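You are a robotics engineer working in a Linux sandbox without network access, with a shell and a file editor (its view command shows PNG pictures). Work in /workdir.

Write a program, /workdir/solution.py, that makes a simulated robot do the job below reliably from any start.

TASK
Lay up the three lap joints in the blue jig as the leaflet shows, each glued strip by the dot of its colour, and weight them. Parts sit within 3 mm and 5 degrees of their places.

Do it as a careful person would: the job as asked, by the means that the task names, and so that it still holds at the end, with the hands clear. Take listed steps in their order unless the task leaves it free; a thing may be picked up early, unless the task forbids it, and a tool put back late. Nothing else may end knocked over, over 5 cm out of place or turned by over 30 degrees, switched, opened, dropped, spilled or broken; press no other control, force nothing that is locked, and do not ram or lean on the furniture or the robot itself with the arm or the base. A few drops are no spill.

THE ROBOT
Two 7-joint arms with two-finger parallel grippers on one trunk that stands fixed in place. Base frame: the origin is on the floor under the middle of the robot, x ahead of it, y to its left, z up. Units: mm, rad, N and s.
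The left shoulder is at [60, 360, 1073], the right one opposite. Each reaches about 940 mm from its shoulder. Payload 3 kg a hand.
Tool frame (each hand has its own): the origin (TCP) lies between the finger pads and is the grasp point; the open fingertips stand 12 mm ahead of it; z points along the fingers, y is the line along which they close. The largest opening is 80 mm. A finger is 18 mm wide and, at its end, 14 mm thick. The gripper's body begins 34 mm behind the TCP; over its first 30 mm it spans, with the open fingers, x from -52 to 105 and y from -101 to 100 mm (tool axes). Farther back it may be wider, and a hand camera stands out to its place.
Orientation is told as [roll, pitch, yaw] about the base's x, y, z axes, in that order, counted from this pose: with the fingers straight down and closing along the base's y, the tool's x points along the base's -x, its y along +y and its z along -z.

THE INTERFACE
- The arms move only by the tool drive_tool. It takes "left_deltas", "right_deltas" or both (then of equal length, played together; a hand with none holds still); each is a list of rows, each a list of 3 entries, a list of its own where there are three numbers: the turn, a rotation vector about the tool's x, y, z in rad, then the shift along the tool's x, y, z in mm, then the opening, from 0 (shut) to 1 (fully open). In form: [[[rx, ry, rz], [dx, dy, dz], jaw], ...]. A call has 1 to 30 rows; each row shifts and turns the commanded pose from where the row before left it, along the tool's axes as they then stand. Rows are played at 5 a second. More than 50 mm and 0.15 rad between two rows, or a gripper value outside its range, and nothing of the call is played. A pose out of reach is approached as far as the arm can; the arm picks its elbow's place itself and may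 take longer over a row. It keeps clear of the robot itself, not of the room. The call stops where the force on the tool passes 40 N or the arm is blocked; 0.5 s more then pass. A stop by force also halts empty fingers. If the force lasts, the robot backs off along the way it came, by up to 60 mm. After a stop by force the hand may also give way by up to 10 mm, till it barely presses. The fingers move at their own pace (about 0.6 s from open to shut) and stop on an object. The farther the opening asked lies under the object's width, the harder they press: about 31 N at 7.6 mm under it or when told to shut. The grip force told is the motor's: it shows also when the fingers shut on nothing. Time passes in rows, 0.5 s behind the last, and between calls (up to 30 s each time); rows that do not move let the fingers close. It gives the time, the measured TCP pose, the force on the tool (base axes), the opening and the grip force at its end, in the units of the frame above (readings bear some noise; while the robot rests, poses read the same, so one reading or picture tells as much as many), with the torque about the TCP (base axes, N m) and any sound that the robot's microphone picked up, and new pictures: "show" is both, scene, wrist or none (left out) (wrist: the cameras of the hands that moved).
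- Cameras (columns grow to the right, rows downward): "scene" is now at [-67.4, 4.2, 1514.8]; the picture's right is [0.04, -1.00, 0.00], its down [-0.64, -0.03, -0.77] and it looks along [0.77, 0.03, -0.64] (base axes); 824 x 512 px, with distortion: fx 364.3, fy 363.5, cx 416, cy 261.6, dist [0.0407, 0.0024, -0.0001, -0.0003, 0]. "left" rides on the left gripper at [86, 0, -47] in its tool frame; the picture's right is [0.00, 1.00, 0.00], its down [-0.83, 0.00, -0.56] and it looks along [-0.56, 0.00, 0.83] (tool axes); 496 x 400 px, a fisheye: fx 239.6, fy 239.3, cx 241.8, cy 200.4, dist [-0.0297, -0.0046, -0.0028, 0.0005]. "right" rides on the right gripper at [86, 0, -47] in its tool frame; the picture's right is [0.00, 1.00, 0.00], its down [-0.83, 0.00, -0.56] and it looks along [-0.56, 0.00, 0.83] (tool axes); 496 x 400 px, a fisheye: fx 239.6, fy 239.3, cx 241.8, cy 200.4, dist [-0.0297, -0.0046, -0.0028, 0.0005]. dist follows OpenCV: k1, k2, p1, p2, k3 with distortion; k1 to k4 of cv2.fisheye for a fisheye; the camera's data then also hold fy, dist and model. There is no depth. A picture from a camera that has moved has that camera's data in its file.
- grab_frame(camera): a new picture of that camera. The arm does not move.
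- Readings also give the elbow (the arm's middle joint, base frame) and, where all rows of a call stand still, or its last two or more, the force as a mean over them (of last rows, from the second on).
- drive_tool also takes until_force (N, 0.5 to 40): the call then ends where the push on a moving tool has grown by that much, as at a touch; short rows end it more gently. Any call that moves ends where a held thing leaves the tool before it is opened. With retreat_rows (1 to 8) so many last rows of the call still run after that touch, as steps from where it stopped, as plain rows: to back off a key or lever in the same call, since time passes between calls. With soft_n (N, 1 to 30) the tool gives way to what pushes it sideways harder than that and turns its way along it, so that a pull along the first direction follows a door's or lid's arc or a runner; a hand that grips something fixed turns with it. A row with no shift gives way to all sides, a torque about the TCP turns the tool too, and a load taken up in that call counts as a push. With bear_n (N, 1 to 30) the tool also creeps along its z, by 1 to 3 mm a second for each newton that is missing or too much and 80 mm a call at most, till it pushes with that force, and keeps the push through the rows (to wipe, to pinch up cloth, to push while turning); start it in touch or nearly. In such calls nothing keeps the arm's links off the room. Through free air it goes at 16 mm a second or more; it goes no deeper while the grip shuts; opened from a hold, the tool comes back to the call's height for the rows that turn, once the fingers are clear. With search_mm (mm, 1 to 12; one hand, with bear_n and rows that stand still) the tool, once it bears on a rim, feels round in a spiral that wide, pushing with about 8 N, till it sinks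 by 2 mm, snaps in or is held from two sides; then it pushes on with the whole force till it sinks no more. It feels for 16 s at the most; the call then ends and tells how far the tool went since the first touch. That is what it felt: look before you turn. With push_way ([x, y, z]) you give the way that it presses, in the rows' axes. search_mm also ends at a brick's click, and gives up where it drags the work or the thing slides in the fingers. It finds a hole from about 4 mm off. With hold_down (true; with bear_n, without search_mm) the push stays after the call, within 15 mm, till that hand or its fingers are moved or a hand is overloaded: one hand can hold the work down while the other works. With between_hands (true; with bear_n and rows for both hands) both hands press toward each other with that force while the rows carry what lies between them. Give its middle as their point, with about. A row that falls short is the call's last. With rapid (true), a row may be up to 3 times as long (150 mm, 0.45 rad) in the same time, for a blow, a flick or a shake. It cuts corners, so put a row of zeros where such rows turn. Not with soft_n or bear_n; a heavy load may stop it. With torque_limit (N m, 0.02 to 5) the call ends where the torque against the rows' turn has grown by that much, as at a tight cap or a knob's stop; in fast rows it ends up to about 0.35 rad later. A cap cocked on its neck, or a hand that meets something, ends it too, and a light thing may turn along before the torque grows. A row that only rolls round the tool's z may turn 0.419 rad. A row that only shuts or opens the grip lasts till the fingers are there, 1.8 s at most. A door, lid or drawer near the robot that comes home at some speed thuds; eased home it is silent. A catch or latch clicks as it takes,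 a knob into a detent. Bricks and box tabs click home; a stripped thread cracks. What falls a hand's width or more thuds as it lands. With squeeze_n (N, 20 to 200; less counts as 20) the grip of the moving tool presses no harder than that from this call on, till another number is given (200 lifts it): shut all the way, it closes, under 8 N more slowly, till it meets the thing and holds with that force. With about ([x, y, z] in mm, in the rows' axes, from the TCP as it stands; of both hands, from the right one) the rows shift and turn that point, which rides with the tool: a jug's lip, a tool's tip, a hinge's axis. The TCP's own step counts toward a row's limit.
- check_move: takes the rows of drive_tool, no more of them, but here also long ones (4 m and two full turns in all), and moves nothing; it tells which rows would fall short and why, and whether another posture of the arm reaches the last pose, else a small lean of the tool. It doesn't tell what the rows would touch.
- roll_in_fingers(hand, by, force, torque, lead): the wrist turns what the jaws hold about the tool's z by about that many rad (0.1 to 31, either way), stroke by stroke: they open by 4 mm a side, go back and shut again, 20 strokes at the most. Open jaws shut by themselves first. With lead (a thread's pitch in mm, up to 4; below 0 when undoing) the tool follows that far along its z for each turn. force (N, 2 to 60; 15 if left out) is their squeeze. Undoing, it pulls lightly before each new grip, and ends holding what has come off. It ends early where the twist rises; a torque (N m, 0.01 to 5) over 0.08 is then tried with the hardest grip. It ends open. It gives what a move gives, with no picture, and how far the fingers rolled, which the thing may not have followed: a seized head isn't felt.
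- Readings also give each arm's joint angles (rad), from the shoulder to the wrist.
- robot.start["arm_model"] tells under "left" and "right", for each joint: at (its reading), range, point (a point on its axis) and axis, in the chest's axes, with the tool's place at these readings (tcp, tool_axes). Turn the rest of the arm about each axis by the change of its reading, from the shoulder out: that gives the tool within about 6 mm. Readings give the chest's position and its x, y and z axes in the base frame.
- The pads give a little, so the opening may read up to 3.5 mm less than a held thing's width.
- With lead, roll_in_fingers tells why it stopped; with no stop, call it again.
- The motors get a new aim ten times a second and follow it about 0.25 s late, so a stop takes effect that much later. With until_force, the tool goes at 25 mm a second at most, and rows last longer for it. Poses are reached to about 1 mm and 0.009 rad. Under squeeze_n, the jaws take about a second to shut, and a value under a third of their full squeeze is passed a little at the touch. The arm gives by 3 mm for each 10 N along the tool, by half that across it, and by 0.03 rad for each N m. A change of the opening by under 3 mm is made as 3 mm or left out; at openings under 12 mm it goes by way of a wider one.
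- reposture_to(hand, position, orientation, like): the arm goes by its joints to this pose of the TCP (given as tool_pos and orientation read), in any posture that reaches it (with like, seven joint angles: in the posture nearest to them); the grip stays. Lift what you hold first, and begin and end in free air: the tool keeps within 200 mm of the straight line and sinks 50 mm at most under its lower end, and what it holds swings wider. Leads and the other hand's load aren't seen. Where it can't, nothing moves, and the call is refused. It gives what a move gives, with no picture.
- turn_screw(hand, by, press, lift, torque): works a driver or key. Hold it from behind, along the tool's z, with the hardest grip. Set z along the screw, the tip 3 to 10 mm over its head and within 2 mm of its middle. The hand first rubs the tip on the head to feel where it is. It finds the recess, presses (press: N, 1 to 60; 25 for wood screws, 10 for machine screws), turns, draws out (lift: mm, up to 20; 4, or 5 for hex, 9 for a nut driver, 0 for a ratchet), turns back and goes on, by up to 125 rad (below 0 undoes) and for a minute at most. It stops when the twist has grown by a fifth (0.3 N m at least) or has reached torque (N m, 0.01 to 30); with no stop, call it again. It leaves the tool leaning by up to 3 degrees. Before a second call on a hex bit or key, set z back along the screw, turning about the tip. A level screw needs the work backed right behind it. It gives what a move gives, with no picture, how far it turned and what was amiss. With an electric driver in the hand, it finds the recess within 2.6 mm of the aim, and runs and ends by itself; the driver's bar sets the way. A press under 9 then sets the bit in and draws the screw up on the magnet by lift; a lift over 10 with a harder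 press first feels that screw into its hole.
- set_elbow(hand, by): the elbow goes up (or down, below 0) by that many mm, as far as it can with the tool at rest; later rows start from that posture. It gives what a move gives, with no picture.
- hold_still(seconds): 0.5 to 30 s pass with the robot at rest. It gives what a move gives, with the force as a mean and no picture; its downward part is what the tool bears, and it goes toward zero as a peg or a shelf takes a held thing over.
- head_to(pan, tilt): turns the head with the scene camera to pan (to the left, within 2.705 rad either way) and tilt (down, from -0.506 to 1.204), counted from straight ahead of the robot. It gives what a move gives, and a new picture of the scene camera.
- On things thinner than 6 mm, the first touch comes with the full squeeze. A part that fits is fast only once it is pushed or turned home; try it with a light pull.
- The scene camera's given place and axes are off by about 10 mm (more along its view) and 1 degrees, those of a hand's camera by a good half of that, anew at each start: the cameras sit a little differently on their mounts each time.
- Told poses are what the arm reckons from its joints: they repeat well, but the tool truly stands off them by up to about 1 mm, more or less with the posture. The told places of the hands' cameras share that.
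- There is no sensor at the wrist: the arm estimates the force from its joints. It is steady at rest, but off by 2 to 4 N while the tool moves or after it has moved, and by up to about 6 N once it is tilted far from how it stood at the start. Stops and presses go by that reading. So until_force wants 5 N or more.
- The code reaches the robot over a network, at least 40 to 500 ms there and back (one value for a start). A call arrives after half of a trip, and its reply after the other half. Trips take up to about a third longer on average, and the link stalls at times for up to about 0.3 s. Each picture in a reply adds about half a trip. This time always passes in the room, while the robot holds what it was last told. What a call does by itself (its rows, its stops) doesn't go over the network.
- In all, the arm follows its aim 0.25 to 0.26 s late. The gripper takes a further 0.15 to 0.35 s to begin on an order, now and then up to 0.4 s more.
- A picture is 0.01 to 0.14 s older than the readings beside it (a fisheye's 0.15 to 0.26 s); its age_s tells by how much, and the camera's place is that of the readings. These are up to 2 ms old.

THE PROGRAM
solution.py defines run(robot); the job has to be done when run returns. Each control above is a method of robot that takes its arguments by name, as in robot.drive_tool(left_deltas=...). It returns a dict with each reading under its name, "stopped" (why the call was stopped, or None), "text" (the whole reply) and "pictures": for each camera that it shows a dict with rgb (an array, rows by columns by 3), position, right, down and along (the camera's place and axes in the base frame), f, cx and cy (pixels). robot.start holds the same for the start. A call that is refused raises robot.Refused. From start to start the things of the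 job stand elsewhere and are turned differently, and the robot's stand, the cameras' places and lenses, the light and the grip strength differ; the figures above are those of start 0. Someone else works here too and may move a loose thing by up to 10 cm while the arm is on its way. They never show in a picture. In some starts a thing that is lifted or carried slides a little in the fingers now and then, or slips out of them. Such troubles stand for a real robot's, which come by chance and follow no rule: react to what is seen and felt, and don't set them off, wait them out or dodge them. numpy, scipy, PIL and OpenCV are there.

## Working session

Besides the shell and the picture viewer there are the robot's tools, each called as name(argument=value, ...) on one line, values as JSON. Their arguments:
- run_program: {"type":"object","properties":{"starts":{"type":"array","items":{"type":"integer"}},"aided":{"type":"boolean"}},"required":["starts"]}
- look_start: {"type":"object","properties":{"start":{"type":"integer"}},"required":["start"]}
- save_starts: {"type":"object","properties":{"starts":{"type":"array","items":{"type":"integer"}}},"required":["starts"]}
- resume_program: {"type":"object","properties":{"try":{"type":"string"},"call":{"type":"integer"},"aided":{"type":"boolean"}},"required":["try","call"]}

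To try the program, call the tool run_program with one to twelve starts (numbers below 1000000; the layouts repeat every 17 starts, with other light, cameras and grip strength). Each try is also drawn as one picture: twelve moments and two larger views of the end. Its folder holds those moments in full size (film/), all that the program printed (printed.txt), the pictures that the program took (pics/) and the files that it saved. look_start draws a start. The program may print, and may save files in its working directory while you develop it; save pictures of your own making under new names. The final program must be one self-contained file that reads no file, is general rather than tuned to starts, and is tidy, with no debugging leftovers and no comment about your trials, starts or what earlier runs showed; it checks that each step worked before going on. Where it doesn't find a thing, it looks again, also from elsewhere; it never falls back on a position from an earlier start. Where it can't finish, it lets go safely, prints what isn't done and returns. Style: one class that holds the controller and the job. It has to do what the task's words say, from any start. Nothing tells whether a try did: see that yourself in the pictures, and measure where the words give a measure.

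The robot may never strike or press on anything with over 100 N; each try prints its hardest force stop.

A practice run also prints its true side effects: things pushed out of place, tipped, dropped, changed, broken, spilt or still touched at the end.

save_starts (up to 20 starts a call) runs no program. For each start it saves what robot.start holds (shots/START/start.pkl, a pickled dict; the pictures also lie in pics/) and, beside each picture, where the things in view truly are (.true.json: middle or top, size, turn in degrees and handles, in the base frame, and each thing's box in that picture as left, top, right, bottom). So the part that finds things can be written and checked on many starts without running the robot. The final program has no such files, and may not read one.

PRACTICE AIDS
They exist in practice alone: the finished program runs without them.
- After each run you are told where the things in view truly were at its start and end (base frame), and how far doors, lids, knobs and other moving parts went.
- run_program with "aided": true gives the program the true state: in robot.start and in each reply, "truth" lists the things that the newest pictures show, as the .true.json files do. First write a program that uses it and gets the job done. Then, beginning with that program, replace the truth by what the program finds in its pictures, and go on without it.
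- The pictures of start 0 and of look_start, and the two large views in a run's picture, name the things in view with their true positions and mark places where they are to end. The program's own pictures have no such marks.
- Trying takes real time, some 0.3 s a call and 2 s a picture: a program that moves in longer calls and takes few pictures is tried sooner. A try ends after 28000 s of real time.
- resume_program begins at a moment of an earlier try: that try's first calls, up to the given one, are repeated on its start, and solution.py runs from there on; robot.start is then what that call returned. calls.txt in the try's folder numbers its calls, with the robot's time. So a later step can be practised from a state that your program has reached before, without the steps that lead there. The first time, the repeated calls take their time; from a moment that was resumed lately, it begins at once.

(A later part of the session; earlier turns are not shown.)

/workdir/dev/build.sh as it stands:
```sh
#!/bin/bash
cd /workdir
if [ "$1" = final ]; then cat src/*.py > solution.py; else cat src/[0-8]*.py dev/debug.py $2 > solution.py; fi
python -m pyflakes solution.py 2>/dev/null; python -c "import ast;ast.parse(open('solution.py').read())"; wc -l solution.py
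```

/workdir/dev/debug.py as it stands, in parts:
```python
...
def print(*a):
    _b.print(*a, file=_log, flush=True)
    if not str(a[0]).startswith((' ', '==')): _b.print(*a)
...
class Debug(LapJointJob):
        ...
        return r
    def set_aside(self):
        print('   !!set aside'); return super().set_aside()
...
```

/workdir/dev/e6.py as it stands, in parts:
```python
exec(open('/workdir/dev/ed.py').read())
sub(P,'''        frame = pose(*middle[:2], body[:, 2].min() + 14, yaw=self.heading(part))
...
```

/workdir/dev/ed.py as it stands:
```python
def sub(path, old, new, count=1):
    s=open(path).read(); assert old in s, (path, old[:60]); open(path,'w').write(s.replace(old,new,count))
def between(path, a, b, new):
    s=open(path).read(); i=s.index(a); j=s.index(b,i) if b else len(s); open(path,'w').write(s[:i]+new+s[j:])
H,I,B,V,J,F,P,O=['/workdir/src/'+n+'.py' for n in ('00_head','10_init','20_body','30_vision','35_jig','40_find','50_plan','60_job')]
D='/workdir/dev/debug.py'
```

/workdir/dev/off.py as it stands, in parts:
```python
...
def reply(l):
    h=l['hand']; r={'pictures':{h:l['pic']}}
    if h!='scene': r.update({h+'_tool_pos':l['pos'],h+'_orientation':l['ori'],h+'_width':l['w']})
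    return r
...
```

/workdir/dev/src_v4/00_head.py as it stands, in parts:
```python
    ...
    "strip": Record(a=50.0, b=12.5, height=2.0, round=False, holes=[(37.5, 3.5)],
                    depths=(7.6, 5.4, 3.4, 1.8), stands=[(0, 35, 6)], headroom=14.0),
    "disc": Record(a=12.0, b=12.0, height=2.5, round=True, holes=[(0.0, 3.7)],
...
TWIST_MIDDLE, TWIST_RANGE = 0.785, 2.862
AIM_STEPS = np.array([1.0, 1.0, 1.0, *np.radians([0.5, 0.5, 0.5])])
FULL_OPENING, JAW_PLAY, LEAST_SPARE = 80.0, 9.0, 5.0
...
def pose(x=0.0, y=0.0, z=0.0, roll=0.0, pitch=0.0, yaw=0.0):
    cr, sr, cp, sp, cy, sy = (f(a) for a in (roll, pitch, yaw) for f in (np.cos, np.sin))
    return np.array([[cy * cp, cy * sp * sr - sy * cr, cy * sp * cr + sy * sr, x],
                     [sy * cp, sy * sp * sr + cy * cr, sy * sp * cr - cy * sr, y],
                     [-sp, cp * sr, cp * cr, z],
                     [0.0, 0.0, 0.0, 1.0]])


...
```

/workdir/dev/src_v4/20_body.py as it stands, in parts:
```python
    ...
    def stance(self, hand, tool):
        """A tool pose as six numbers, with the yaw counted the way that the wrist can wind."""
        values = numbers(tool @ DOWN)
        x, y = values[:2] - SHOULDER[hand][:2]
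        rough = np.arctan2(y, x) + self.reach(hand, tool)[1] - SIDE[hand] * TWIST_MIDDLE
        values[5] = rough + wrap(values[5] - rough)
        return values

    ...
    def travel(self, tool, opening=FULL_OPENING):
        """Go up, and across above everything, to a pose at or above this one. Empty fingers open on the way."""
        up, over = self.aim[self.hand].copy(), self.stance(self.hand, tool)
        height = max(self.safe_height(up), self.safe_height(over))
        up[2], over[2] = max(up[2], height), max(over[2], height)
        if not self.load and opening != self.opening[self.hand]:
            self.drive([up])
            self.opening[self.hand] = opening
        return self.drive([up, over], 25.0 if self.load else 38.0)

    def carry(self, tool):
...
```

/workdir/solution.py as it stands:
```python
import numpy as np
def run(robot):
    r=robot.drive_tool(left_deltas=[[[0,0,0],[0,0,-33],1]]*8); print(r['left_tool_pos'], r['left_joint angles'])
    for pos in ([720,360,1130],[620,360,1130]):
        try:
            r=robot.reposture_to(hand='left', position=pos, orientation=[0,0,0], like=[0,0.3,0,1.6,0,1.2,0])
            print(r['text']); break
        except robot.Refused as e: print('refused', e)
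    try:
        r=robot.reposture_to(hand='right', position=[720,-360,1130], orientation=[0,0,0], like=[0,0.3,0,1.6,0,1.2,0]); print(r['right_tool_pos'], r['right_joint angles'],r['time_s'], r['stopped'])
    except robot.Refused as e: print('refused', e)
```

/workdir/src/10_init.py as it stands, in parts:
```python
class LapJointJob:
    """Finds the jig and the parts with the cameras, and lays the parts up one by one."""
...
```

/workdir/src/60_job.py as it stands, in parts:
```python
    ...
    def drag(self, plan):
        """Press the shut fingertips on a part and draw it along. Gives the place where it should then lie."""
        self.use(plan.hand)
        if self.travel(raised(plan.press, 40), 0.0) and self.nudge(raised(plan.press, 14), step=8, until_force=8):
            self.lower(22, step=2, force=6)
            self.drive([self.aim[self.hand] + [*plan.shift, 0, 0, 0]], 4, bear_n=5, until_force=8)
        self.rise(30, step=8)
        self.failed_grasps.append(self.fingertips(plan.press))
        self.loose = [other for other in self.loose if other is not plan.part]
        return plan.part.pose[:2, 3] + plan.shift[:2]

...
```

resume_program(try="020_start3", call=74)

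```text
start 3: the program ran to its end; ended at 228 s after 3 calls; force stops 0; side effects: none; picture: runs/023_start3/film.png
truly, at the start (base frame, mm): bonding jig middle [710.0, -150.0, 864.0], turned -90.0 degrees; glued aluminium strip middle [764.0, 78.0, 847.0], turned -94.0 degrees; spacer disc middle [739.0, -409.0, 847.0], turned -102.0 degrees; plain aluminium strip middle [772.0, 198.0, 847.0], turned -94.0 degrees; plunger weight middle [804.0, -423.0, 873.0], turned -102.0 degrees; glued copper strip middle [656.0, 205.0, 847.0], turned -94.0 degrees; spacer disc middle [727.0, -463.0, 847.0], turned -102.0 degrees; plain copper strip middle [706.0, 82.0, 847.0], turned -94.0 degrees; plunger weight middle [792.0, -477.0, 873.0], turned -102.0 degrees; glued laminate strip middle [714.0, 202.0, 847.0], turned -94.0 degrees; spacer disc middle [716.0, -517.0, 847.0], turned -102.0 degrees; plain laminate strip middle [648.0, 86.0, 847.0], turned -94.0 degrees; plunger weight middle [780.0, -531.0, 873.0], turned -102.0 degrees; guide bar middle [669.0, -450.0, 851.0], turned -102.0 degrees; parts board middle [704.0, 142.0, 838.0], turned -94.0 degrees; parts board middle [724.0, -462.0, 853.0], turned -102.0 degrees
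truly, at the end (base frame, mm): bonding jig middle [661.0, -115.0, 864.0], turned -90.0 degrees; glued aluminium strip middle [764.0, 78.0, 847.0], turned -94.0 degrees; spacer disc middle [739.0, -409.0, 847.0], turned -102.0 degrees; plain aluminium strip middle [772.0, 198.0, 847.0], turned -94.0 degrees; plunger weight middle [804.0, -423.0, 873.0], turned -102.0 degrees; glued copper strip middle [656.0, 205.0, 847.0], turned -94.0 degrees; spacer disc middle [727.0, -463.0, 847.0], turned -102.0 degrees; plain copper strip middle [706.0, 82.0, 847.0], turned -94.0 degrees; plunger weight middle [792.0, -477.0, 873.0], turned -102.0 degrees; glued laminate strip middle [713.0, 20.0, 853.0], turned -91.0 degrees; spacer disc middle [716.0, -517.0, 847.0], turned -102.0 degrees; plain laminate strip middle [648.0, 86.0, 847.0], turned -94.0 degrees; plunger weight middle [780.0, -531.0, 873.0], turned -102.0 degrees; guide bar middle [669.0, -450.0, 851.0], turned -102.0 degrees; parts board middle [724.0, -462.0, 853.0], turned -102.0 degrees; parts board middle [704.0, 142.0, 838.0], turned -94.0 degrees
[711.5, 19.2, 912.1] [2.855, -1.45, -1.606, 1.279, -1.447, 1.573, -0.592]
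time_s: 224.8
left_tool_pos: [719.9, 360.3, 1130.2]
left_orientation: [-0.002, -0.004, 0.002]
left_ft_force: [-0.5, 0.6, 1.1]
left_wrist_torque: [-0.03, -0.18, -0.23]
left_width: 79.9
left_grasp_force: 0.0
left_joint angles: [0.01, 0.323, -0.014, 1.484, 0.005, 1.332, -0.002]
left_elbow: [239.1, 359.0, 1346.1]
right_tool_pos: [431.1, -480.8, 1129.0]
right_orientation: [0.004, 0.003, 0.002]
right_ft_force: [-0.2, -2.1, -0.3]
right_wrist_torque: [0.25, 0.25, 0.17]
right_width: 79.9
right_grasp_force: 0.0
right_joint angles: [-0.586, -0.538, 0.232, 2.435, 0.126, 1.241, -0.428]
right_elbow: [-6.9, -293.1, 1386.0]
chest position: [0.0, 0.0, 1073.1]
chest axes: [[1.0, 0.0, 0.0], [0.0, 1.0, 0.0], [0.0, 0.0, 1.0]]
head pan, tilt: [0.0, 0.7]
[720.4, -359.3, 1130.7] [-0.002, 0.326, 0.0, 1.477, 0.005, 1.339, -0.002] 227.5 None
```

```bash
cd /workdir && grep -A7 "DRAG" runs/020_start4/log.txt | cut -c1-250 | head -56; grep -A7 "DRAG" runs/018_start10/log.txt | cut -c1-200 | head -24
```

```text
  DRAG [  5. -78.   0.] left [753.40 153.10 853.22 | 0.0 -0.0 3.8] part [753.40 153.10 841.22 | 0.0 0.0 93.8]
   t145.1 l [755.40 141.20 960.70 | 0.3 -0.1 -57.1] miss [-0.4 -0.3 -0.3  5.  -2.   4. ] F [-1.7, 0.5, -0.7] w 80.0 sp 72  
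   t148.5 l [753.00 153.60 927.70 | -0.1 -0.1 3.9] miss [-0.4  0.5 -1.3 -2.  -2.   2.5] F [0.9, 0.1, -0.4] w 0.0 sp 82  
   t151.5 l [753.70 153.30 868.20 | -0.1 -0.1 3.7] miss [ 0.3  0.2 -0.8 -2.  -2.  -0.5] F [-0.1, -0.1, -0.3] w 0.0 sp 84  
   t154.5 l [754.10 153.20 853.20 | -0.1 -0.1 3.7] miss [0. 0. 0. 0. 0. 0.] F [0.0, 0.8, 0.2] w 0.0 sp 84 NOT THERE stopped in row 12 (left hand): the force on the tool changed by as much as was asked; the commanded pose now l 
   t155.9 l [754.90 143.70 853.30 | -0.1 -0.1 3.7] miss [0. 0. 0. 0. 0. 0.] F [0.0, -0.6, 0.1] w 0.0 sp 80 NOT THERE stopped in row 4 (left hand): the force on the tool changed by as much as was asked; the commanded pose now li 
   t157.3 l [754.50 144.40 882.30 | -0.1 -0.1 3.7] miss [-0.4  0.7 -1.   0.   0.   0. ] F [0.2, 0.2, -0.7] w 0.0 sp 81  
   t158.3 l [754.70 144.40 929.50 | -0.1 -0.2 3.7] miss [-0.2  0.7 -0.3  0.  -1.   0. ] F [0.6, -0.7, -2.1] w 0.0 sp 78  
--
  DRAG [  4. -72.   0.] left [755.56 122.91 854.07 | 0.0 -0.0 3.6] part [754.32 142.87 842.07 | 0.0 0.0 93.6]
   t189.7 l [746.90 86.80 961.10 | 0.4 -0.1 -57.3] miss [-0.5  0.8  0.1  7.  -2.   0. ] F [-0.9, 0.2, -1.2] w 80.0 sp 62  
   t193.1 l [755.60 123.30 929.10 | 0.0 -0.1 3.6] miss [ 0.   0.4  0.1  0.  -2.   0.8] F [-0.5, -0.1, -1.0] w 0.0 sp 70  
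   t196.1 l [755.50 123.60 866.90 | 0.0 -0.1 3.4] miss [-0.1  0.7 -1.1  0.  -2.  -2.2] F [-0.4, 0.0, 0.0] w 0.0 sp 73  
   t199.1 l [756.10 123.30 853.20 | 0.0 -0.1 3.4] miss [0. 0. 0. 0. 0. 0.] F [0.4, 0.2, -0.2] w 0.0 sp 72 NOT THERE stopped in row 12 (left hand): the force on the tool changed by as much as was asked; the commanded pose now l 
   t200.2 l [757.10 119.50 853.30 | 0.0 -0.1 3.4] miss [0. 0. 0. 0. 0. 0.] F [-0.2, -0.8, -0.7] w 0.0 sp 70 NOT THERE stopped in row 3 (left hand): the force on the tool changed by as much as was asked; the commanded pose now li 
   t201.6 l [756.60 119.60 883.30 | 0.0 -0.1 3.4] miss [-0.5  0.1  0.   0.   0.   0. ] F [-0.1, 0.2, -1.8] w 0.0 sp 71  
   t202.6 l [756.80 119.50 929.30 | 0.0 -0.1 3.4] miss [-0.3  0.  -0.5  0.   0.   0. ] F [0.3, 0.2, -1.5] w 0.0 sp 68  
--
  DRAG [  4. -66.   0.] left [755.56 157.26 854.79 | 0.0 -0.0 3.6] part [756.83 137.30 843.22 | 5.3 1.2 93.6]
   t233.7 l [745.60 82.90 960.10 | 0.2 -0.2 -57.2] miss [-0.4  0.5 -0.9  3.  -4.   2. ] F [0.1, -0.1, -0.6] w 80.0 sp 62  
   t236.9 l [755.50 158.20 927.70 | -0.3 -0.2 3.6] miss [-0.1  0.9 -1.3 -5.  -4.  -0.5] F [-1.5, -0.1, 0.0] w 0.0 sp 81  
   t239.9 l [755.50 156.60 869.10 | 0.6 -0.2 3.7] miss [-0.1  0.3 -0.9  1.3 -4.   0.5] F [-1.0, 0.8, -0.9] w 0.0 sp 83  
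   t243.0 l [755.40 156.60 853.40 | 0.6 -0.2 3.7] miss [0. 0. 0. 0. 0. 0.] F [-0.1, -0.3, 0.4] w 0.0 sp 83 NOT THERE stopped in row 12 (left hand): the force on the tool changed by as much as was asked; the commanded pose now l 
   t244.2 l [756.70 149.80 853.30 | 0.6 -0.2 3.7] miss [0. 0. 0. 0. 0. 0.] F [-1.2, 0.2, 0.5] w 0.0 sp 80 NOT THERE stopped in row 4 (left hand): the force on the tool changed by as much as was asked; the commanded pose now li 
   t245.6 l [756.60 149.40 882.90 | 0.6 -0.2 3.7] miss [-0.1 -0.4 -0.4  0.   0.   0. ] F [-0.8, 0.4, -1.2] w 0.0 sp 79  
   t246.6 l [756.30 149.80 929.20 | 0.6 -0.2 3.7] miss [-0.4  0.  -0.6  0.   0.   0. ] F [-0.2, -0.2, -0.7] w 0.0 sp 77  
--
  DRAG [  3. -54.   0.] left [759.25 108.66 854.87 | 0.0 -0.0 3.3] part [758.11 128.62 842.63 | 4.7 0.7 93.3]
   t279.4 l [746.10 83.90 960.80 | 0.1 -0.0 -57.2] miss [-0.3  0.3 -0.2  1.   0.   2. ] F [-1.0, -0.6, -1.3] w 80.0 sp 61  
   t282.8 l [759.30 109.00 928.00 | -0.2 0.1 3.3] miss [ 0.1  0.3 -1.  -4.   2.  -0.1] F [-0.1, -1.2, -0.7] w 0.0 sp 61  
   t285.8 l [759.70 109.00 869.40 | -0.2 0.1 3.1] miss [ 0.5  0.3 -0.6 -3.   2.  -3.1] F [-0.4, -0.6, -0.9] w 0.0 sp 64  
   t289.1 l [760.20 108.80 853.40 | -0.2 0.1 3.1] miss [0. 0. 0. 0. 0. 0.] F [0.2, -0.3, -0.7] w 0.0 sp 63 NOT THERE stopped in row 12 (left hand): the force on the tool changed by as much as was asked; the commanded pose now l 
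   t290.1 l [760.60 106.40 853.40 | -0.2 0.1 3.1] miss [0. 0. 0. 0. 0. 0.] F [-0.3, -0.4, -0.5] w 0.0 sp 62 NOT THERE stopped in row 3 (left hand): the force on the tool changed by as much as was asked; the commanded pose now li 
   t291.6 l [760.60 106.20 883.00 | -0.2 0.1 3.1] miss [ 0.  -0.2 -0.4  0.   0.   0. ] F [-0.7, -0.2, -1.0] w 0.0 sp 62  
   t292.5 l [760.60 106.10 929.40 | -0.2 0.1 3.1] miss [ 0.  -0.3 -0.4  0.   0.   0. ] F [0.5, 0.1, -1.8] w 0.0 sp 59  
--
  DRAG [  3. -54.   0.] left [761.11 104.02 853.00 | 0.0 -0.0 3.7] part [759.82 123.98 841.00 | 0.0 -0.0 93.7]
   t318.7 l [747.60 86.10 960.30 | 0.2 -0.0 -57.2] miss [ 0.  -0.3 -0.7  3.   0.   2. ] F [-0.3, -1.1, -0.1] w 80.0 sp 61  
   t322.1 l [761.20 103.30 927.70 | -0.1 -0.0 3.8] miss [ 0.1 -0.7 -1.3 -2.   0.   1.2] F [-0.1, -0.8, -0.5] w 0.0 sp 58  
   t325.1 l [761.50 104.10 867.50 | -0.1 -0.1 3.7] miss [ 0.4 -0.9 -0.5 -2.  -2.  -0.8] F [-0.4, -0.4, 0.3] w 0.0 sp 61  
   t327.9 l [761.90 104.10 853.50 | -0.1 -0.1 3.7] miss [0. 0. 0. 0. 0. 0.] F [0.0, -0.9, 0.5] w 0.0 sp 61 NOT THERE stopped in row 11 (left hand): the force on the tool changed by as much as was asked; the commanded pose now l 
   t329.7 l [762.60 88.00 853.30 | -0.1 -0.1 3.7] miss [0. 0. 0. 0. 0. 0.] F [-0.1, -0.8, 0.3] w 0.0 sp 54 NOT THERE stopped in row 6 (left hand): the force on the tool changed by as much as was asked; the commanded pose now li 
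   t331.1 l [762.90 87.70 883.10 | -0.1 -0.1 3.7] miss [ 0.3 -0.3 -0.2  0.   0.   0. ] F [0.1, -0.5, -0.8] w 0.0 sp 54  
   t332.1 l [762.70 87.90 930.00 | -0.1 -0.1 3.7] miss [ 0.1 -0.1  0.2  0.   0.   0. ] F [0.0, 0.2, -1.2] w 0.0 sp 51  
--
  DRAG [  2. -30.   0.] left [762.62 87.37 853.00 | 0.0 -0.0 3.4] part [761.43 107.34 841.00 | 0.0 -0.0 93.4]
   t358.3 l [746.50 83.10 960.60 | 0.1 -0.2 -57.0] miss [ 0.2 -0.1 -0.4  2.  -4.   5. ] F [-0.4, -0.1, -0.7] w 80.0 sp 61  
   t361.8 l [762.60 87.30 928.50 | 0.1 -0.0 3.4] miss [-0.  -0.1 -0.5  2.   0.   0.5] F [-0.6, 0.0, -1.3] w 0.0 sp 51  
   t364.8 l [762.60 87.80 867.20 | 0.1 -0.0 3.5] miss [-0.   0.4 -0.8  2.   0.   1.5] F [-0.9, 0.7, -1.5] w 0.0 sp 54  
   t367.7 l [763.30 87.60 853.40 | 0.1 -0.0 3.5] miss [0. 0. 0. 0. 0. 0.] F [-0.7, 0.5, -1.2] w 0.0 sp 53 NOT THERE stopped in row 12 (left hand): the force on the tool changed by as much as was asked; the commanded pose now l 
   t368.9 l [764.80 82.60 853.30 | 0.1 -0.0 3.5] miss [0. 0. 0. 0. 0. 0.] F [-0.9, 0.6, -0.3] w 0.0 sp 50 NOT THERE stopped in row 3 (left hand): the force on the tool changed by as much as was asked; the commanded pose now li 
   t370.3 l [764.70 82.70 883.00 | 0.1 -0.0 3.5] miss [-0.1  0.1 -0.3  0.   0.   0. ] F [0.0, -0.1, -1.4] w 0.0 sp 50  
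   t371.3 l [764.80 82.50 930.10 | 0.1 -0.0 3.5] miss [ 0.  -0.1  0.3  0.   0.   0. ] F [0.8, 0.3, -1.4] w 0.0 sp 47  
--
  DRAG [  1. -24.   0.] left [692.32 112.72 854.73 | 0.0 -0.0 1.8] part [692.32 112.72 842.73 | 0.0 0.0 -88.2]
   t702.6 r [709.00 -182.80 930.80 | -0.1 -10.0 89.8] miss [-0.3 -1.6  0.4  0.  -2.   0. ] F [-1.0, -0.3, 0.2] w 33.1 sp 141  
  DRAG [-60.  -1.   0.] right [798.40 -86.15 846.92 | 0.0 -0.0 -89.3] part [802.96 -91.12 837.52 | -21.7 -7.4 0.7]
   t386.4 r [762.90 -128.00 959.60 | 0.0 -0.2 57.5] miss [ 0.1  0.4 -1.   0.  -3.   4. ] F [-1.5, 0.5, 1.3] w 79.9 sp 61  
   t392.3 r [798.80 -86.20 928.00 | 0.0 -0.1 -89.3] miss [ 0.4 -0.  -0.6  0.  -2.   1.4] F [0.3, 0.5, 0.4] w 0.0 sp 17  
   t395.7 r [798.60 -85.60 861.00 | 0.0 -0.1 -89.1] miss [ 0.2  0.6 -0.6  0.  -2.   4.4] F [0.6, 0.2, 2.0] w 0.0 sp 19  
   t398.4 r [799.20 -85.10 850.50 | 0.0 -0.1 -89.1] miss [0. 0. 0. 0. 0. 0.] F [0.0, 0.4, 0.8] w 0.0 sp 18 NOT THERE stopped in row 10 (right hand): the force on the tool changed by as much as was ask
   t402.1 r [739.60 -87.10 842.30 | 0.1 -0.0 -89.1] miss [0. 0. 0. 0. 0. 0.] F [4.9, -0.5, 4.5] w 0.0 sp 75 NOT THERE None 
   t403.6 r [738.90 -86.10 870.90 | 0.0 -0.1 -89.1] miss [-0.7  1.  -1.4 -2.  -2.   0. ] F [0.4, 0.0, -0.8] w 0.0 sp 75  
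   t404.7 r [738.50 -86.40 927.50 | 0.0 -0.1 -89.1] miss [-1.1  0.7 -1.9 -2.  -2.   0. ] F [1.0, -0.4, -0.2] w 0.0 sp 73  
--
  DRAG [-52. -14.   0.] right [792.22 -87.48 845.10 | 0.0 -0.0 -89.8] part [792.22 -87.48 833.10 | 0.0 -0.0 0.2]
   t534.3 r [767.10 -142.00 960.10 | 0.2 -0.1 57.3] miss [-0.1  0.  -0.5  3.  -2.   0. ] F [-0.9, 0.1, 2.3] w 79.9 sp 61  
   t540.0 r [792.00 -87.70 928.30 | -0.1 0.2 -89.7] miss [-0.2 -0.2 -0.3 -2.   4.   1.2] F [-0.4, -0.2, 1.5] w 0.0 sp 23  
   t543.5 r [792.00 -87.30 859.00 | 0.0 0.2 -89.5] miss [-0.2  0.2 -0.6  0.   4.   5.2] F [1.3, -0.1, 0.9] w 0.0 sp 26  
   t546.5 r [792.60 -87.00 845.20 | 0.0 0.2 -89.5] miss [0. 0. 0. 0. 0. 0.] F [1.1, 0.9, 2.1] w 0.0 sp 26 NOT THERE stopped in row 11 (right hand): the force on the tool changed by as much as was aske
   t550.0 r [741.10 -101.10 845.30 | 0.2 0.3 -89.5] miss [0. 0. 0. 0. 0. 0.] F [2.4, 2.1, 6.5] w 0.0 sp 79 NOT THERE None 
   t551.5 r [740.50 -101.70 871.80 | -0.1 0.2 -89.5] miss [-0.6 -0.6 -3.5 -5.  -3.   0. ] F [-0.1, 0.8, -0.8] w 0.0 sp 79  
   t552.8 r [739.90 -101.10 926.50 | 0.0 0.2 -89.5] miss [-1.2  0.  -2.9 -3.  -3.   0. ] F [0.5, 0.0, 0.9] w 0.0 sp 77  
--
  DRAG [-20.  50.   0.] left [748.37 102.78 870.46 | 0.0 -0.0 -68.7] part [748.37 102.78 858.46 | 15.7 -5.9 -68.7]
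   t866.1 l [755.10 106.50 960.40 | -0.2 -0.3 -57.1] miss [ 0.  -0.  -0.2 -3.  -5.   3. ] F [-0.8, -3.3, 1.3] w 79.9 sp 61  
   t868.2 l [748.90 103.10 929.40 | -0.1 -0.2 -68.6] miss [ 0.5  0.3  0.8 -2.  -3.   2.8] F [0.0, -1.8, 2.3] w 0.0 sp 69  
   t870.7 l [747.50 102.50 883.50 | -0.2 -0.2 -68.5] miss [ 0.1 -0.3 -0.1 -3.  -3.   3.8] F [-0.8, -1.7, 2.4] w 0.0 sp 73  
   t873.0 l [747.40 102.50 874.00 | -0.1 -0.3 -68.5] miss [0. 0. 0. 0. 0. 0.] F [-1.1, -0.7, 6.5] w 0.0 sp 74 NOT THERE stopped in row 8 (left hand): the force on the tool changed by as much as was as
   t876.6 l [727.00 152.60 869.00 | -0.2 -0.3 -68.5] miss [0. 0. 0. 0. 0. 0.] F [-0.1, -4.6, 4.4] w 0.0 sp 109 NOT THERE None 
```

```bash
cd /workdir && python - <<'EOF'
exec(open('/workdir/dev/ed.py').read())
sub(O,"bear_n=5, until_force=8","bear_n=5, until_force=15")
sub(H,"stands=[(0, 35, 6)], headroom=14.0","stands=[(0, 35, 6)], headroom=21.0")
sub(H,"AIM_STEPS =","PLAIN_POSTURE = [0.0, 0.3, 0.0, 1.5, 0.0, 1.3, 0.0]\nAIM_STEPS =")
sub(B,'''        return self.drive([up, over], 25.0 if self.load else 38.0)
''','''        arrived = self.drive([up, over], 25.0 if self.load else 38.0)
        return self.drive([over]) if not self.load and self.unwind() else arrived

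    def unwind(self):
        """Put the arm back into its plain posture if its shoulder has wound toward a stop. Tells whether it had."""
        first, _, third = self.reply[self.hand + "_joint angles"][:3]
        if max(abs(first), abs(third)) < 1.5:
            return False
        place = [660.0, 360.0 * SIDE[self.hand], 1130.0]
        self.drive([[*self.aim[self.hand][:2], place[2], 0, 0, 0], [*place, 0, 0, 0]])
        self.reply = self.robot.reposture_to(hand=self.hand, position=place, orientation=[0, 0, 0], like=PLAIN_POSTURE)
        self.aim[self.hand] = self.stance(self.hand, self.tool)
        return True
''')
sub(D,"    def set_aside(self):","""    def unwind(self):
        r = super().unwind()
        if r: print('   !!unwound', self.reply[self.hand + '_joint angles'])
        return r
    def set_aside(self):""")
EOF
cat src/[0-8]*.py > solution.py; cat >> solution.py <<'EOF'

def run(robot):
    job = LapJointJob(robot); job.hand = 'left'
    d = job.drive
    def drive(*a, **k):
        r = d(*a, **k); print(r, job.reply['time_s'], job.reply['left_tool_pos'], job.reply['left_joint angles']); return r
    job.drive = drive
    print(job.travel(pose(711, 100, 930, yaw=-1.6) @ DOWN))
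    print(job.travel(pose(711, -100, 930, yaw=-1.6) @ DOWN))
EOF
grep -nE " 15[0-9]\.[0-9] s" runs/020_start3/calls.txt
```

```text
46:46 151.4 s drive_tool
47:47 152.7 s drive_tool
48:48 157.2 s drive_tool
49:49 158.3 s drive_tool
```

resume_program(try="020_start3", call=66)

```text
start 3: the program ran to its end; ended at 220 s after 5 calls; force stops 0; side effects: none; picture: runs/024_start3/film.png
truly, at the start (base frame, mm): bonding jig middle [710.0, -150.0, 864.0], turned -90.0 degrees; glued aluminium strip middle [764.0, 78.0, 847.0], turned -94.0 degrees; spacer disc middle [739.0, -409.0, 847.0], turned -102.0 degrees; plain aluminium strip middle [772.0, 198.0, 847.0], turned -94.0 degrees; plunger weight middle [804.0, -423.0, 873.0], turned -102.0 degrees; glued copper strip middle [656.0, 205.0, 847.0], turned -94.0 degrees; spacer disc middle [727.0, -463.0, 847.0], turned -102.0 degrees; plain copper strip middle [706.0, 82.0, 847.0], turned -94.0 degrees; plunger weight middle [792.0, -477.0, 873.0], turned -102.0 degrees; glued laminate strip middle [714.0, 202.0, 847.0], turned -94.0 degrees; spacer disc middle [716.0, -517.0, 847.0], turned -102.0 degrees; plain laminate strip middle [648.0, 86.0, 847.0], turned -94.0 degrees; plunger weight middle [780.0, -531.0, 873.0], turned -102.0 degrees; guide bar middle [669.0, -450.0, 851.0], turned -102.0 degrees; parts board middle [704.0, 142.0, 838.0], turned -94.0 degrees; parts board middle [724.0, -462.0, 853.0], turned -102.0 degrees
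truly, at the end (base frame, mm): bonding jig middle [661.0, -115.0, 864.0], turned -90.0 degrees; glued aluminium strip middle [764.0, 78.0, 847.0], turned -94.0 degrees; spacer disc middle [739.0, -409.0, 847.0], turned -102.0 degrees; plain aluminium strip middle [772.0, 198.0, 847.0], turned -94.0 degrees; plunger weight middle [804.0, -423.0, 873.0], turned -102.0 degrees; glued copper strip middle [656.0, 205.0, 847.0], turned -94.0 degrees; spacer disc middle [727.0, -463.0, 847.0], turned -102.0 degrees; plain copper strip middle [706.0, 82.0, 847.0], turned -94.0 degrees; plunger weight middle [792.0, -477.0, 873.0], turned -102.0 degrees; glued laminate strip middle [713.0, 153.0, 849.0], turned -93.0 degrees; spacer disc middle [716.0, -517.0, 847.0], turned -102.0 degrees; plain laminate strip middle [648.0, 86.0, 847.0], turned -94.0 degrees; plunger weight middle [780.0, -531.0, 873.0], turned -102.0 degrees; guide bar middle [669.0, -450.0, 851.0], turned -102.0 degrees; parts board middle [704.0, 142.0, 838.0], turned -94.0 degrees; leaflet middle [973.0, -171.0, 963.0], turned -86.0 degrees
truly, parts that move: second island drawer slides from 0 (shut) to 360 (open) mm: 0 at the start, 0 to 0 on the way, 0 at the end
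True 204.6 [710.9, 100.5, 929.4] [2.695, -1.082, -1.92, 1.485, -1.035, 1.311, -0.717]
True 209.4 [658.5, 359.3, 1129.8] [1.925, -0.538, -1.663, 1.74, -0.546, 1.375, 0.367]
True 217.1 [711.2, 98.9, 931.7] [0.168, 0.627, 0.264, 1.552, -0.185, 0.986, -1.115]
True
True 219.5 [711.6, -100.5, 931.8] [0.506, 1.087, 0.257, 0.737, -0.234, 1.335, -0.913]
True
```

```bash
cd /workdir && sed -i 's/^CHANCE = .*/CHANCE = dict(glued=.67, disc=0, plain=.67, guide=.6, weight=.9)/; s/^SEED = .*/SEED = 3/; s/^FAR = .*/FAR = 0.6/' dev/drop.py && dev/build.sh dev dev/drop.py
```

```text
1649 solution.py
```

run_program(starts=[5,7,11,12,13], aided=true)

```text
start 5: the program ran to its end; ended at 826 s after 369 calls; force stops 0; side effects: none; picture: runs/025_start5/film.png
truly, at the start (base frame, mm): bonding jig middle [760.0, 50.0, 864.0], turned -90.0 degrees; glued aluminium strip middle [803.0, 268.0, 847.0], turned -87.0 degrees; spacer disc middle [763.0, -143.0, 847.0], turned -91.0 degrees; plain aluminium strip middle [796.0, 388.0, 847.0], turned -87.0 degrees; plunger weight middle [829.0, -145.0, 873.0], turned -91.0 degrees; glued copper strip middle [680.0, 381.0, 847.0], turned -87.0 degrees; spacer disc middle [762.0, -198.0, 847.0], turned -91.0 degrees; plain copper strip middle [745.0, 265.0, 847.0], turned -87.0 degrees; plunger weight middle [828.0, -200.0, 873.0], turned -91.0 degrees; glued laminate strip middle [738.0, 385.0, 847.0], turned -87.0 degrees; spacer disc middle [761.0, -253.0, 847.0], turned -91.0 degrees; plain laminate strip middle [687.0, 261.0, 847.0], turned -87.0 degrees; plunger weight middle [826.0, -255.0, 873.0], turned -91.0 degrees; guide bar middle [702.0, -197.0, 851.0], turned -91.0 degrees; parts board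 middle [736.0, 324.0, 838.0], turned -87.0 degrees; parts board middle [758.0, -198.0, 853.0], turned -91.0 degrees
truly, at the end (base frame, mm): bonding jig middle [760.0, 50.0, 864.0], turned -90.0 degrees; glued aluminium strip middle [710.0, 94.0, 855.0], turned -90.0 degrees; plain aluminium strip middle [710.0, 7.0, 858.0], turned -90.0 degrees; plunger weight middle [829.0, -145.0, 873.0], turned -91.0 degrees; glued copper strip middle [760.0, 94.0, 855.0], turned -90.0 degrees; plain copper strip middle [760.0, 7.0, 858.0], turned -90.0 degrees; plunger weight middle [828.0, -200.0, 873.0], turned -91.0 degrees; glued laminate strip middle [810.0, 94.0, 855.0], turned -90.0 degrees; plain laminate strip middle [810.0, 6.0, 858.0], turned -90.0 degrees; plunger weight middle [826.0, -255.0, 873.0], turned -91.0 degrees; guide bar middle [702.0, -197.0, 851.0], turned -91.0 degrees; small dumbbell middle [725.0, -549.0, 875.0], turned -90.0 degrees; small dumbbell middle [725.0, -603.0, 875.0], turned -90.0 degrees; small dumbbell middle [725.0, -657.0, 875.0], turned -90.0 degrees
truly, parts that move: second island drawer slides from 0 (shut) to 360 (open) mm: 0 at the start, 0 to 0 on the way, 0 at the end
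The three lap joints are laid up and weighted.

start 7: the program ran to its end; ended at 732 s after 305 calls; force stops 0; side effects: none; picture: runs/025_start7/film.png
truly, at the start (base frame, mm): bonding jig middle [710.0, 0.0, 864.0], turned -90.0 degrees; glued aluminium strip middle [767.0, 233.0, 847.0], turned -98.0 degrees; spacer disc middle [691.0, -235.0, 847.0], turned -95.0 degrees; plain aluminium strip middle [783.0, 351.0, 847.0], turned -98.0 degrees; plunger weight middle [757.0, -241.0, 873.0], turned -95.0 degrees; glued copper strip middle [668.0, 367.0, 847.0], turned -98.0 degrees; spacer disc middle [686.0, -290.0, 847.0], turned -95.0 degrees; plain copper strip middle [709.0, 241.0, 847.0], turned -98.0 degrees; plunger weight middle [752.0, -295.0, 873.0], turned -95.0 degrees; glued laminate strip middle [725.0, 359.0, 847.0], turned -98.0 degrees; spacer disc middle [682.0, -345.0, 847.0], turned -95.0 degrees; plain laminate strip middle [652.0, 248.0, 847.0], turned -98.0 degrees; plunger weight middle [747.0, -350.0, 873.0], turned -95.0 degrees; guide bar middle [626.0, -285.0, 851.0], turned -95.0 degrees; parts board middle [682.0, -290.0, 853.0], turned -95.0 degrees; parts board middle [711.0, 301.0, 838.0], turned -98.0 degrees
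truly, at the end (base frame, mm): bonding jig middle [710.0, 0.0, 864.0], turned -90.0 degrees; glued aluminium strip middle [661.0, 44.0, 855.0], turned -90.0 degrees; plain aluminium strip middle [661.0, -44.0, 858.0], turned -90.0 degrees; plunger weight middle [757.0, -241.0, 873.0], turned -95.0 degrees; glued copper strip middle [710.0, 43.0, 855.0], turned -90.0 degrees; plain copper strip middle [711.0, -44.0, 858.0], turned -90.0 degrees; plunger weight middle [752.0, -295.0, 873.0], turned -95.0 degrees; glued laminate strip middle [760.0, 43.0, 855.0], turned -90.0 degrees; plain laminate strip middle [760.0, -44.0, 858.0], turned -90.0 degrees; plunger weight middle [747.0, -350.0, 873.0], turned -95.0 degrees; guide bar middle [626.0, -285.0, 851.0], turned -95.0 degrees; small dumbbell middle [675.0, -599.0, 875.0], turned -90.0 degrees; small dumbbell middle [675.0, -653.0, 875.0], turned -90.0 degrees; small dumbbell middle [675.0, -707.0, 875.0], turned -90.0 degrees; ageing tube middle [754.0, -599.0, 888.0], turned -90.0 degrees; parts board middle [682.0, -290.0, 853.0], turned -95.0 degrees
truly, parts that move: second island drawer slides from 0 (shut) to 360 (open) mm: 0 at the start, 0 to 0 on the way, 0 at the end
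The three lap joints are laid up and weighted.

start 11: the program ran to its end; ended at 835 s after 341 calls; force stops 0; side effects: none; picture: runs/025_start11/film.png
truly, at the start (base frame, mm): bonding jig middle [710.0, 50.0, 864.0], turned -90.0 degrees; glued aluminium strip middle [745.0, 301.0, 847.0], turned -98.0 degrees; spacer disc middle [693.0, -168.0, 847.0], turned -85.0 degrees; plain aluminium strip middle [762.0, 420.0, 847.0], turned -98.0 degrees; plunger weight middle [759.0, -163.0, 873.0], turned -85.0 degrees; glued copper strip middle [647.0, 436.0, 847.0], turned -98.0 degrees; spacer disc middle [697.0, -223.0, 847.0], turned -85.0 degrees; plain copper strip middle [687.0, 309.0, 847.0], turned -98.0 degrees; plunger weight middle [763.0, -218.0, 873.0], turned -85.0 degrees; glued laminate strip middle [704.0, 428.0, 847.0], turned -98.0 degrees; spacer disc middle [702.0, -278.0, 847.0], turned -85.0 degrees; plain laminate strip middle [630.0, 317.0, 847.0], turned -98.0 degrees; plunger weight middle [768.0, -272.0, 873.0], turned -85.0 degrees; guide bar middle [638.0, -228.0, 851.0], turned -85.0 degrees; parts board middle [693.0, -223.0, 853.0], turned -85.0 degrees; parts board middle [690.0, 370.0, 838.0], turned -98.0 degrees
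truly, at the end (base frame, mm): bonding jig middle [710.0, 50.0, 864.0], turned -90.0 degrees; glued aluminium strip middle [660.0, 94.0, 855.0], turned -90.0 degrees; plain aluminium strip middle [660.0, 7.0, 858.0], turned -90.0 degrees; plunger weight middle [759.0, -163.0, 873.0], turned -85.0 degrees; glued copper strip middle [710.0, 94.0, 855.0], turned -90.0 degrees; plain copper strip middle [710.0, 7.0, 858.0], turned -90.0 degrees; plunger weight middle [763.0, -218.0, 873.0], turned -85.0 degrees; glued laminate strip middle [760.0, 94.0, 855.0], turned -90.0 degrees; plain laminate strip middle [760.0, 7.0, 858.0], turned -90.0 degrees; plunger weight middle [768.0, -272.0, 873.0], turned -85.0 degrees; guide bar middle [638.0, -228.0, 851.0], turned -85.0 degrees; small dumbbell middle [675.0, -549.0, 875.0], turned -90.0 degrees; small dumbbell middle [675.0, -603.0, 875.0], turned -90.0 degrees; small dumbbell middle [675.0, -657.0, 875.0], turned -90.0 degrees; parts board middle [692.0, 370.0, 838.0], turned -98.0 degrees; ageing tube middle [754.0, -549.0, 888.0], turned -90.0 degrees
truly, parts that move: second island drawer slides from 0 (shut) to 360 (open) mm: 0 at the start, 0 to 0 on the way, 0 at the end
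The three lap joints are laid up and weighted.

start 12: the program ran to its end; ended at 981 s after 431 calls; force stops 0; side effects: none; picture: runs/025_start12/film.png
truly, at the start (base frame, mm): bonding jig middle [760.0, 0.0, 864.0], turned -90.0 degrees; glued aluminium strip middle [841.0, 219.0, 847.0], turned -88.0 degrees; spacer disc middle [750.0, -253.0, 847.0], turned -92.0 degrees; plain aluminium strip middle [837.0, 338.0, 847.0], turned -88.0 degrees; plunger weight middle [816.0, -255.0, 873.0], turned -92.0 degrees; glued copper strip middle [721.0, 335.0, 847.0], turned -88.0 degrees; spacer disc middle [748.0, -308.0, 847.0], turned -92.0 degrees; plain copper strip middle [783.0, 217.0, 847.0], turned -88.0 degrees; plunger weight middle [814.0, -310.0, 873.0], turned -92.0 degrees; glued laminate strip middle [779.0, 337.0, 847.0], turned -88.0 degrees; spacer disc middle [747.0, -363.0, 847.0], turned -92.0 degrees; plain laminate strip middle [725.0, 215.0, 847.0], turned -88.0 degrees; plunger weight middle [813.0, -365.0, 873.0], turned -92.0 degrees; guide bar middle [688.0, -306.0, 851.0], turned -92.0 degrees; parts board middle [775.0, 277.0, 838.0], turned -88.0 degrees; parts board middle [744.0, -308.0, 853.0], turned -92.0 degrees
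truly, at the end (base frame, mm): bonding jig middle [760.0, 0.0, 864.0], turned -90.0 degrees; glued aluminium strip middle [703.0, 317.0, 839.0], turned -83.0 degrees; plain aluminium strip middle [710.0, -43.0, 857.0], turned -90.0 degrees; plunger weight middle [816.0, -255.0, 873.0], turned -92.0 degrees; glued copper strip middle [760.0, 44.0, 855.0], turned -90.0 degrees; plain copper strip middle [761.0, -44.0, 858.0], turned -90.0 degrees; plunger weight middle [814.0, -310.0, 873.0], turned -92.0 degrees; glued laminate strip middle [810.0, 43.0, 855.0], turned -90.0 degrees; plain laminate strip middle [810.0, -44.0, 858.0], turned -90.0 degrees; plunger weight middle [813.0, -365.0, 873.0], turned -92.0 degrees; guide bar middle [688.0, -306.0, 851.0], turned -92.0 degrees; small dumbbell middle [725.0, -599.0, 875.0], turned -90.0 degrees; small dumbbell middle [725.0, -653.0, 875.0], turned -90.0 degrees
truly, parts that move: second island drawer slides from 0 (shut) to 360 (open) mm: 0 at the start, 0 to 0 on the way, 0 at the end
The three lap joints are laid up and weighted.

start 13: the program ran to its end; ended at 678 s after 336 calls; force stops 0; side effects: none; picture: runs/025_start13/film.png
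truly, at the start (base frame, mm): bonding jig middle [760.0, 0.0, 864.0], turned -90.0 degrees; glued aluminium strip middle [829.0, 232.0, 847.0], turned -88.0 degrees; spacer disc middle [800.0, -236.0, 847.0], turned -95.0 degrees; plain aluminium strip middle [825.0, 352.0, 847.0], turned -88.0 degrees; plunger weight middle [866.0, -242.0, 873.0], turned -95.0 degrees; glued copper strip middle [709.0, 349.0, 847.0], turned -88.0 degrees; spacer disc middle [795.0, -290.0, 847.0], turned -95.0 degrees; plain copper strip middle [771.0, 230.0, 847.0], turned -88.0 degrees; plunger weight middle [860.0, -296.0, 873.0], turned -95.0 degrees; glued laminate strip middle [767.0, 350.0, 847.0], turned -88.0 degrees; spacer disc middle [790.0, -345.0, 847.0], turned -95.0 degrees; plain laminate strip middle [713.0, 229.0, 847.0], turned -88.0 degrees; plunger weight middle [855.0, -351.0, 873.0], turned -95.0 degrees; guide bar middle [735.0, -285.0, 851.0], turned -95.0 degrees; parts board middle [763.0, 290.0, 838.0], turned -88.0 degrees
truly, at the end (base frame, mm): bonding jig middle [690.0, 19.0, 864.0], turned -89.0 degrees; glued aluminium strip middle [639.0, 62.0, 855.0], turned -89.0 degrees; plain aluminium strip middle [641.0, -26.0, 858.0], turned -89.0 degrees; plunger weight middle [866.0, -242.0, 873.0], turned -95.0 degrees; glued copper strip middle [688.0, 63.0, 855.0], turned -88.0 degrees; plain copper strip middle [690.0, -25.0, 858.0], turned -89.0 degrees; plunger weight middle [860.0, -296.0, 873.0], turned -95.0 degrees; glued laminate strip middle [739.0, 64.0, 855.0], turned -88.0 degrees; plain laminate strip middle [740.0, -24.0, 858.0], turned -89.0 degrees; plunger weight middle [855.0, -351.0, 873.0], turned -95.0 degrees; guide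 bar middle [735.0, -285.0, 851.0], turned -95.0 degrees; small dumbbell middle [725.0, -599.0, 875.0], turned -90.0 degrees; small dumbbell middle [725.0, -653.0, 875.0], turned -90.0 degrees; small dumbbell middle [725.0, -707.0, 875.0], turned -90.0 degrees
truly, parts that move: second island drawer slides from 0 (shut) to 360 (open) mm: 0 at the start, 0 to 0 on the way, 0 at the end
The three lap joints are laid up and weighted.
```

```bash
cd /workdir && python dev/drops.py 025 -a | cut -c1-900
```

```text
## 025_start5
   glued green: drop SCAN v17 <glued green jig(-176,18) z839 t0 seen 0.94> take(c19 o-28 z7.8 r5 p20) set aside SCAN v23 take(c5 o19 z5.1 r0 p-5) lies 1.7
   glued orange: drop SCAN v35 <glued orange jig(-310,-59) z844 t20 seen 1.00> <plain green jig(-215,-45) z843 t21 UNSEEN> DRAG [10. 53.  0.] left [699.11 360.32 8 STOP( None) SCAN v38 <glued orange jig(-356,-49) z839 t0 seen 0.99> <plain orange jig(-216,4) z843 t19 UNSEEN> <plain green jig(-214,-42) z839 t0 seen 0.89> take(c22 o47 z8.9 r0 p-20) lies 1.3
   plain green: DRAG [ -6. -29.   0.] left [716.25 264.4 STOP( None) SCAN v75 <plain orange jig(-216,4) z839 t0 seen 0.87> <plain green jig(-198,-45) z839 t0 seen 0.98> set aside SCAN v81 <plain orange jig(-218,7) z839 t0 seen 0.89> take(c15 o12 z7.3 r0 p30) drop SCAN v86 false1 take(c17 o12 z7.3 r0 p30) lies 1.5
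   plain orange: TAKEFAIL SCAN v98 <plain orange jig(-217,17) z839 t0 seen 0.98> take(c73 o-47 z10.9 r0 p5) lies 1.3
   plain silver: drop SCAN v110 <plain silver jig(-137,-24) z848 t24 seen 0.99> take(c9 o-2 z5.9 r-3 p-0) lies 1.2
## 025_start7
   glued orange: drop SCAN v24 <glued orange jig(-308,-30) z844 t15 seen 1.00> <plain green jig(-173,-40) z837 t173 seen 0.98> take(c58 o6 z7.4 r12 p-0) drop TAKEFAIL SCAN v29 <glued silver jig(-232,67) z847 t0 seen 0.98> <plain silver jig(-351,84) z847 t0 seen 0.97> <glued orange jig(-306,0) z839 t0 seen 0.95> <plain orange jig(-240,10) z847 t0 seen 1.00> <plain green jig(-171,-33) z837 t173 seen 0.96> DRAG [-9. 71.  0.] left [704.80 306.79 8 STOP( None) SCAN v32 <glued orange jig(-371,-7) z839 t0 seen 1.00> take(c44 o42 z10.2 r0 p-0) lies 0.9
   glued silver: drop SCAN v44 take(c20 o48 z8.5 r0 p-15) lies 0.7
   plain green: drop SCAN v74 <plain green jig(-122,20) z846 t162 seen 0.99> take(c22 o9 z9.3 r0 p25) lies 1.1
   plain orange: drop SCAN v86 <plain orange jig(-207,9) z847 t0 seen 1.00> take(c8 o18 z4.4 r0 p-0) lies 1.0
## 025_start11
   glued orange: drop SCAN v24 <glued orange jig(-362,-39) z839 t0 seen 0.99> <plain green jig(-276,-55) z844 t22 UNSEEN> take(c58 o-29 z12.1 r0 p-15) set aside SCAN v30 <plain orange jig(-257,-8) z844 t22 UNSEEN> <plain green jig(-278,-53) z839 t0 seen 0.90> take(c3 o14 z4.4 r0 p-0) lies 1.6
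   plain green: DRAG [-2. 24.  0.] left [655.22 327.31 8 STOP( None) SCAN v68 <plain orange jig(-258,-9) z844 t22 UNSEEN> <plain green jig(-300,-55) z839 t0 seen 0.95> set aside SCAN v74 <plain orange jig(-258,-7) z844 t22 UNSEEN> false1 take(c7 o13 z5.1 r0 p-5) lies 0.7
   plain orange: TAKEFAIL SCAN v85 DRAG [  7. -10.   0.] left [703.64 306.3 STOP( None) SCAN v88 <plain orange jig(-254,-3) z839 t0 seen 0.94> take(c52 o46 z10.2 r0 p-0) lies 1.5
   plain silver: drop SCAN v100 <plain silver jig(-349,30) z839 t180 seen 1.00> DRAG [-4.  5.  0.] left [739.08 398.97 8 STOP( None) SCAN v103 <plain silver jig(-353,28) z839 t180 seen 1.00> take(c41 o30 z10.2 r0 p-0) lies 1.1
## 025_start12
   glued green: drop SCAN v23 <glued green jig(-227,32) z849 t0 seen 0.98> take(c23 o48 z8.5 r0 p-15) lies 2.0
   glued silver: drop SCAN v42 <glued silver jig(-208,68) z844 t23 seen 1.00> false1 take(c73 o-47 z5.2 r-18 p5) STOP( None) STOP( None) TAKEFAIL SCAN v47 <glued silver jig(-206,73) z839 t0 seen 0.99> <plain silver jig(-339,84) z847 t0 seen 0.97> <plain orange jig(-214,35) z847 t0 seen 0.99> <plain green jig(-210,-23) z847 t0 seen 0.94> take(c85 o-49 z11.6 r0 p-10) set aside SCAN v53 <glued silver jig(-337,-45) z844 t23 seen 0.99> take(c70 o46 z6.0 r-18 p-0) STOP( None) STOP( None) TAKEFAIL SCAN v58 <glued silver jig(-336,-44) z844 t22 seen 0.98> DRAG [-15. -33.   0.] left [715.40 334.4 STOP( None) SCAN v61 <glued silver jig(-306,-57) z839 t0 seen 0.99> <plain silver jig(-324,75) z847 t0 seen 0.99> <plain orange jig(-196,33) z847 t0 seen 1.00> <plain green jig(-188,-23) z847 t0 seen 1.00> take(c37 o-26 z10.2 r0 p-0) TAKEFAIL SCAN v66 take(c48 o-26 z10.2 r0 p-0) TAKEFAIL SCAN v71 take(c60
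   plain green: set aside SCAN v97 <glued silver jig(-305,-59) z839 t0 UNSEEN> <plain green jig(-215,-40) z844 t18 seen 0.99> take(c19 o34 z4.6 r12 p5) TAKEFAIL SCAN v102 <glued silver jig(-305,-59) z839 t0 UNSEEN> DRAG [-20.  30.   0.] left [726.30 214.8 STOP( None) SCAN v105 <glued silver jig(-314,-61) z839 t0 UNSEEN> <plain silver jig(-330,71) z847 t0 seen 1.00> <plain orange jig(-203,27) z847 t0 seen 0.98> <plain green jig(-228,-54) z841 t2 seen 1.00> take(c56 o-38 z10.2 r0 p-0) set aside SCAN v111 take(c25 o20 z8.5 r-6 p35) drop SCAN v116 <plain green jig(-279,-19) z848 t2 seen 0.97> take(c21 o16 z8.5 r-6 p35) lies 0.8
## 025_start13
   glued green: drop SCAN v21 <glued green jig(-187,61) z839 t0 seen 0.93> take(c32 o-47 z8.9 r0 p20) set aside SCAN v27 take(c2 o14 z4.4 r0 p-0) lies 1.3
   glued orange: drop SCAN v39 <glued orange jig(-301,23) z848 t1 seen 1.00> take(c8 o10 z3.7 r3 p-0) lies 1.5
   plain green: drop SCAN v79 <plain green jig(-78,27) z845 t180 seen 0.89> take(c73 o-43 z11.6 r0 p10) set aside SCAN v85 <glued green jig(-44,53) z861 t42 UNSEEN> take(c8 o14 z5.9 r3 p-0) lies 0.9
   plain silver: drop SCAN v104 <plain silver jig(-275,115) z839 t0 seen 1.00> take(c36 o14 z10.2 r0 p-0) lies 1.1
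{'strip': '19/20'}
```

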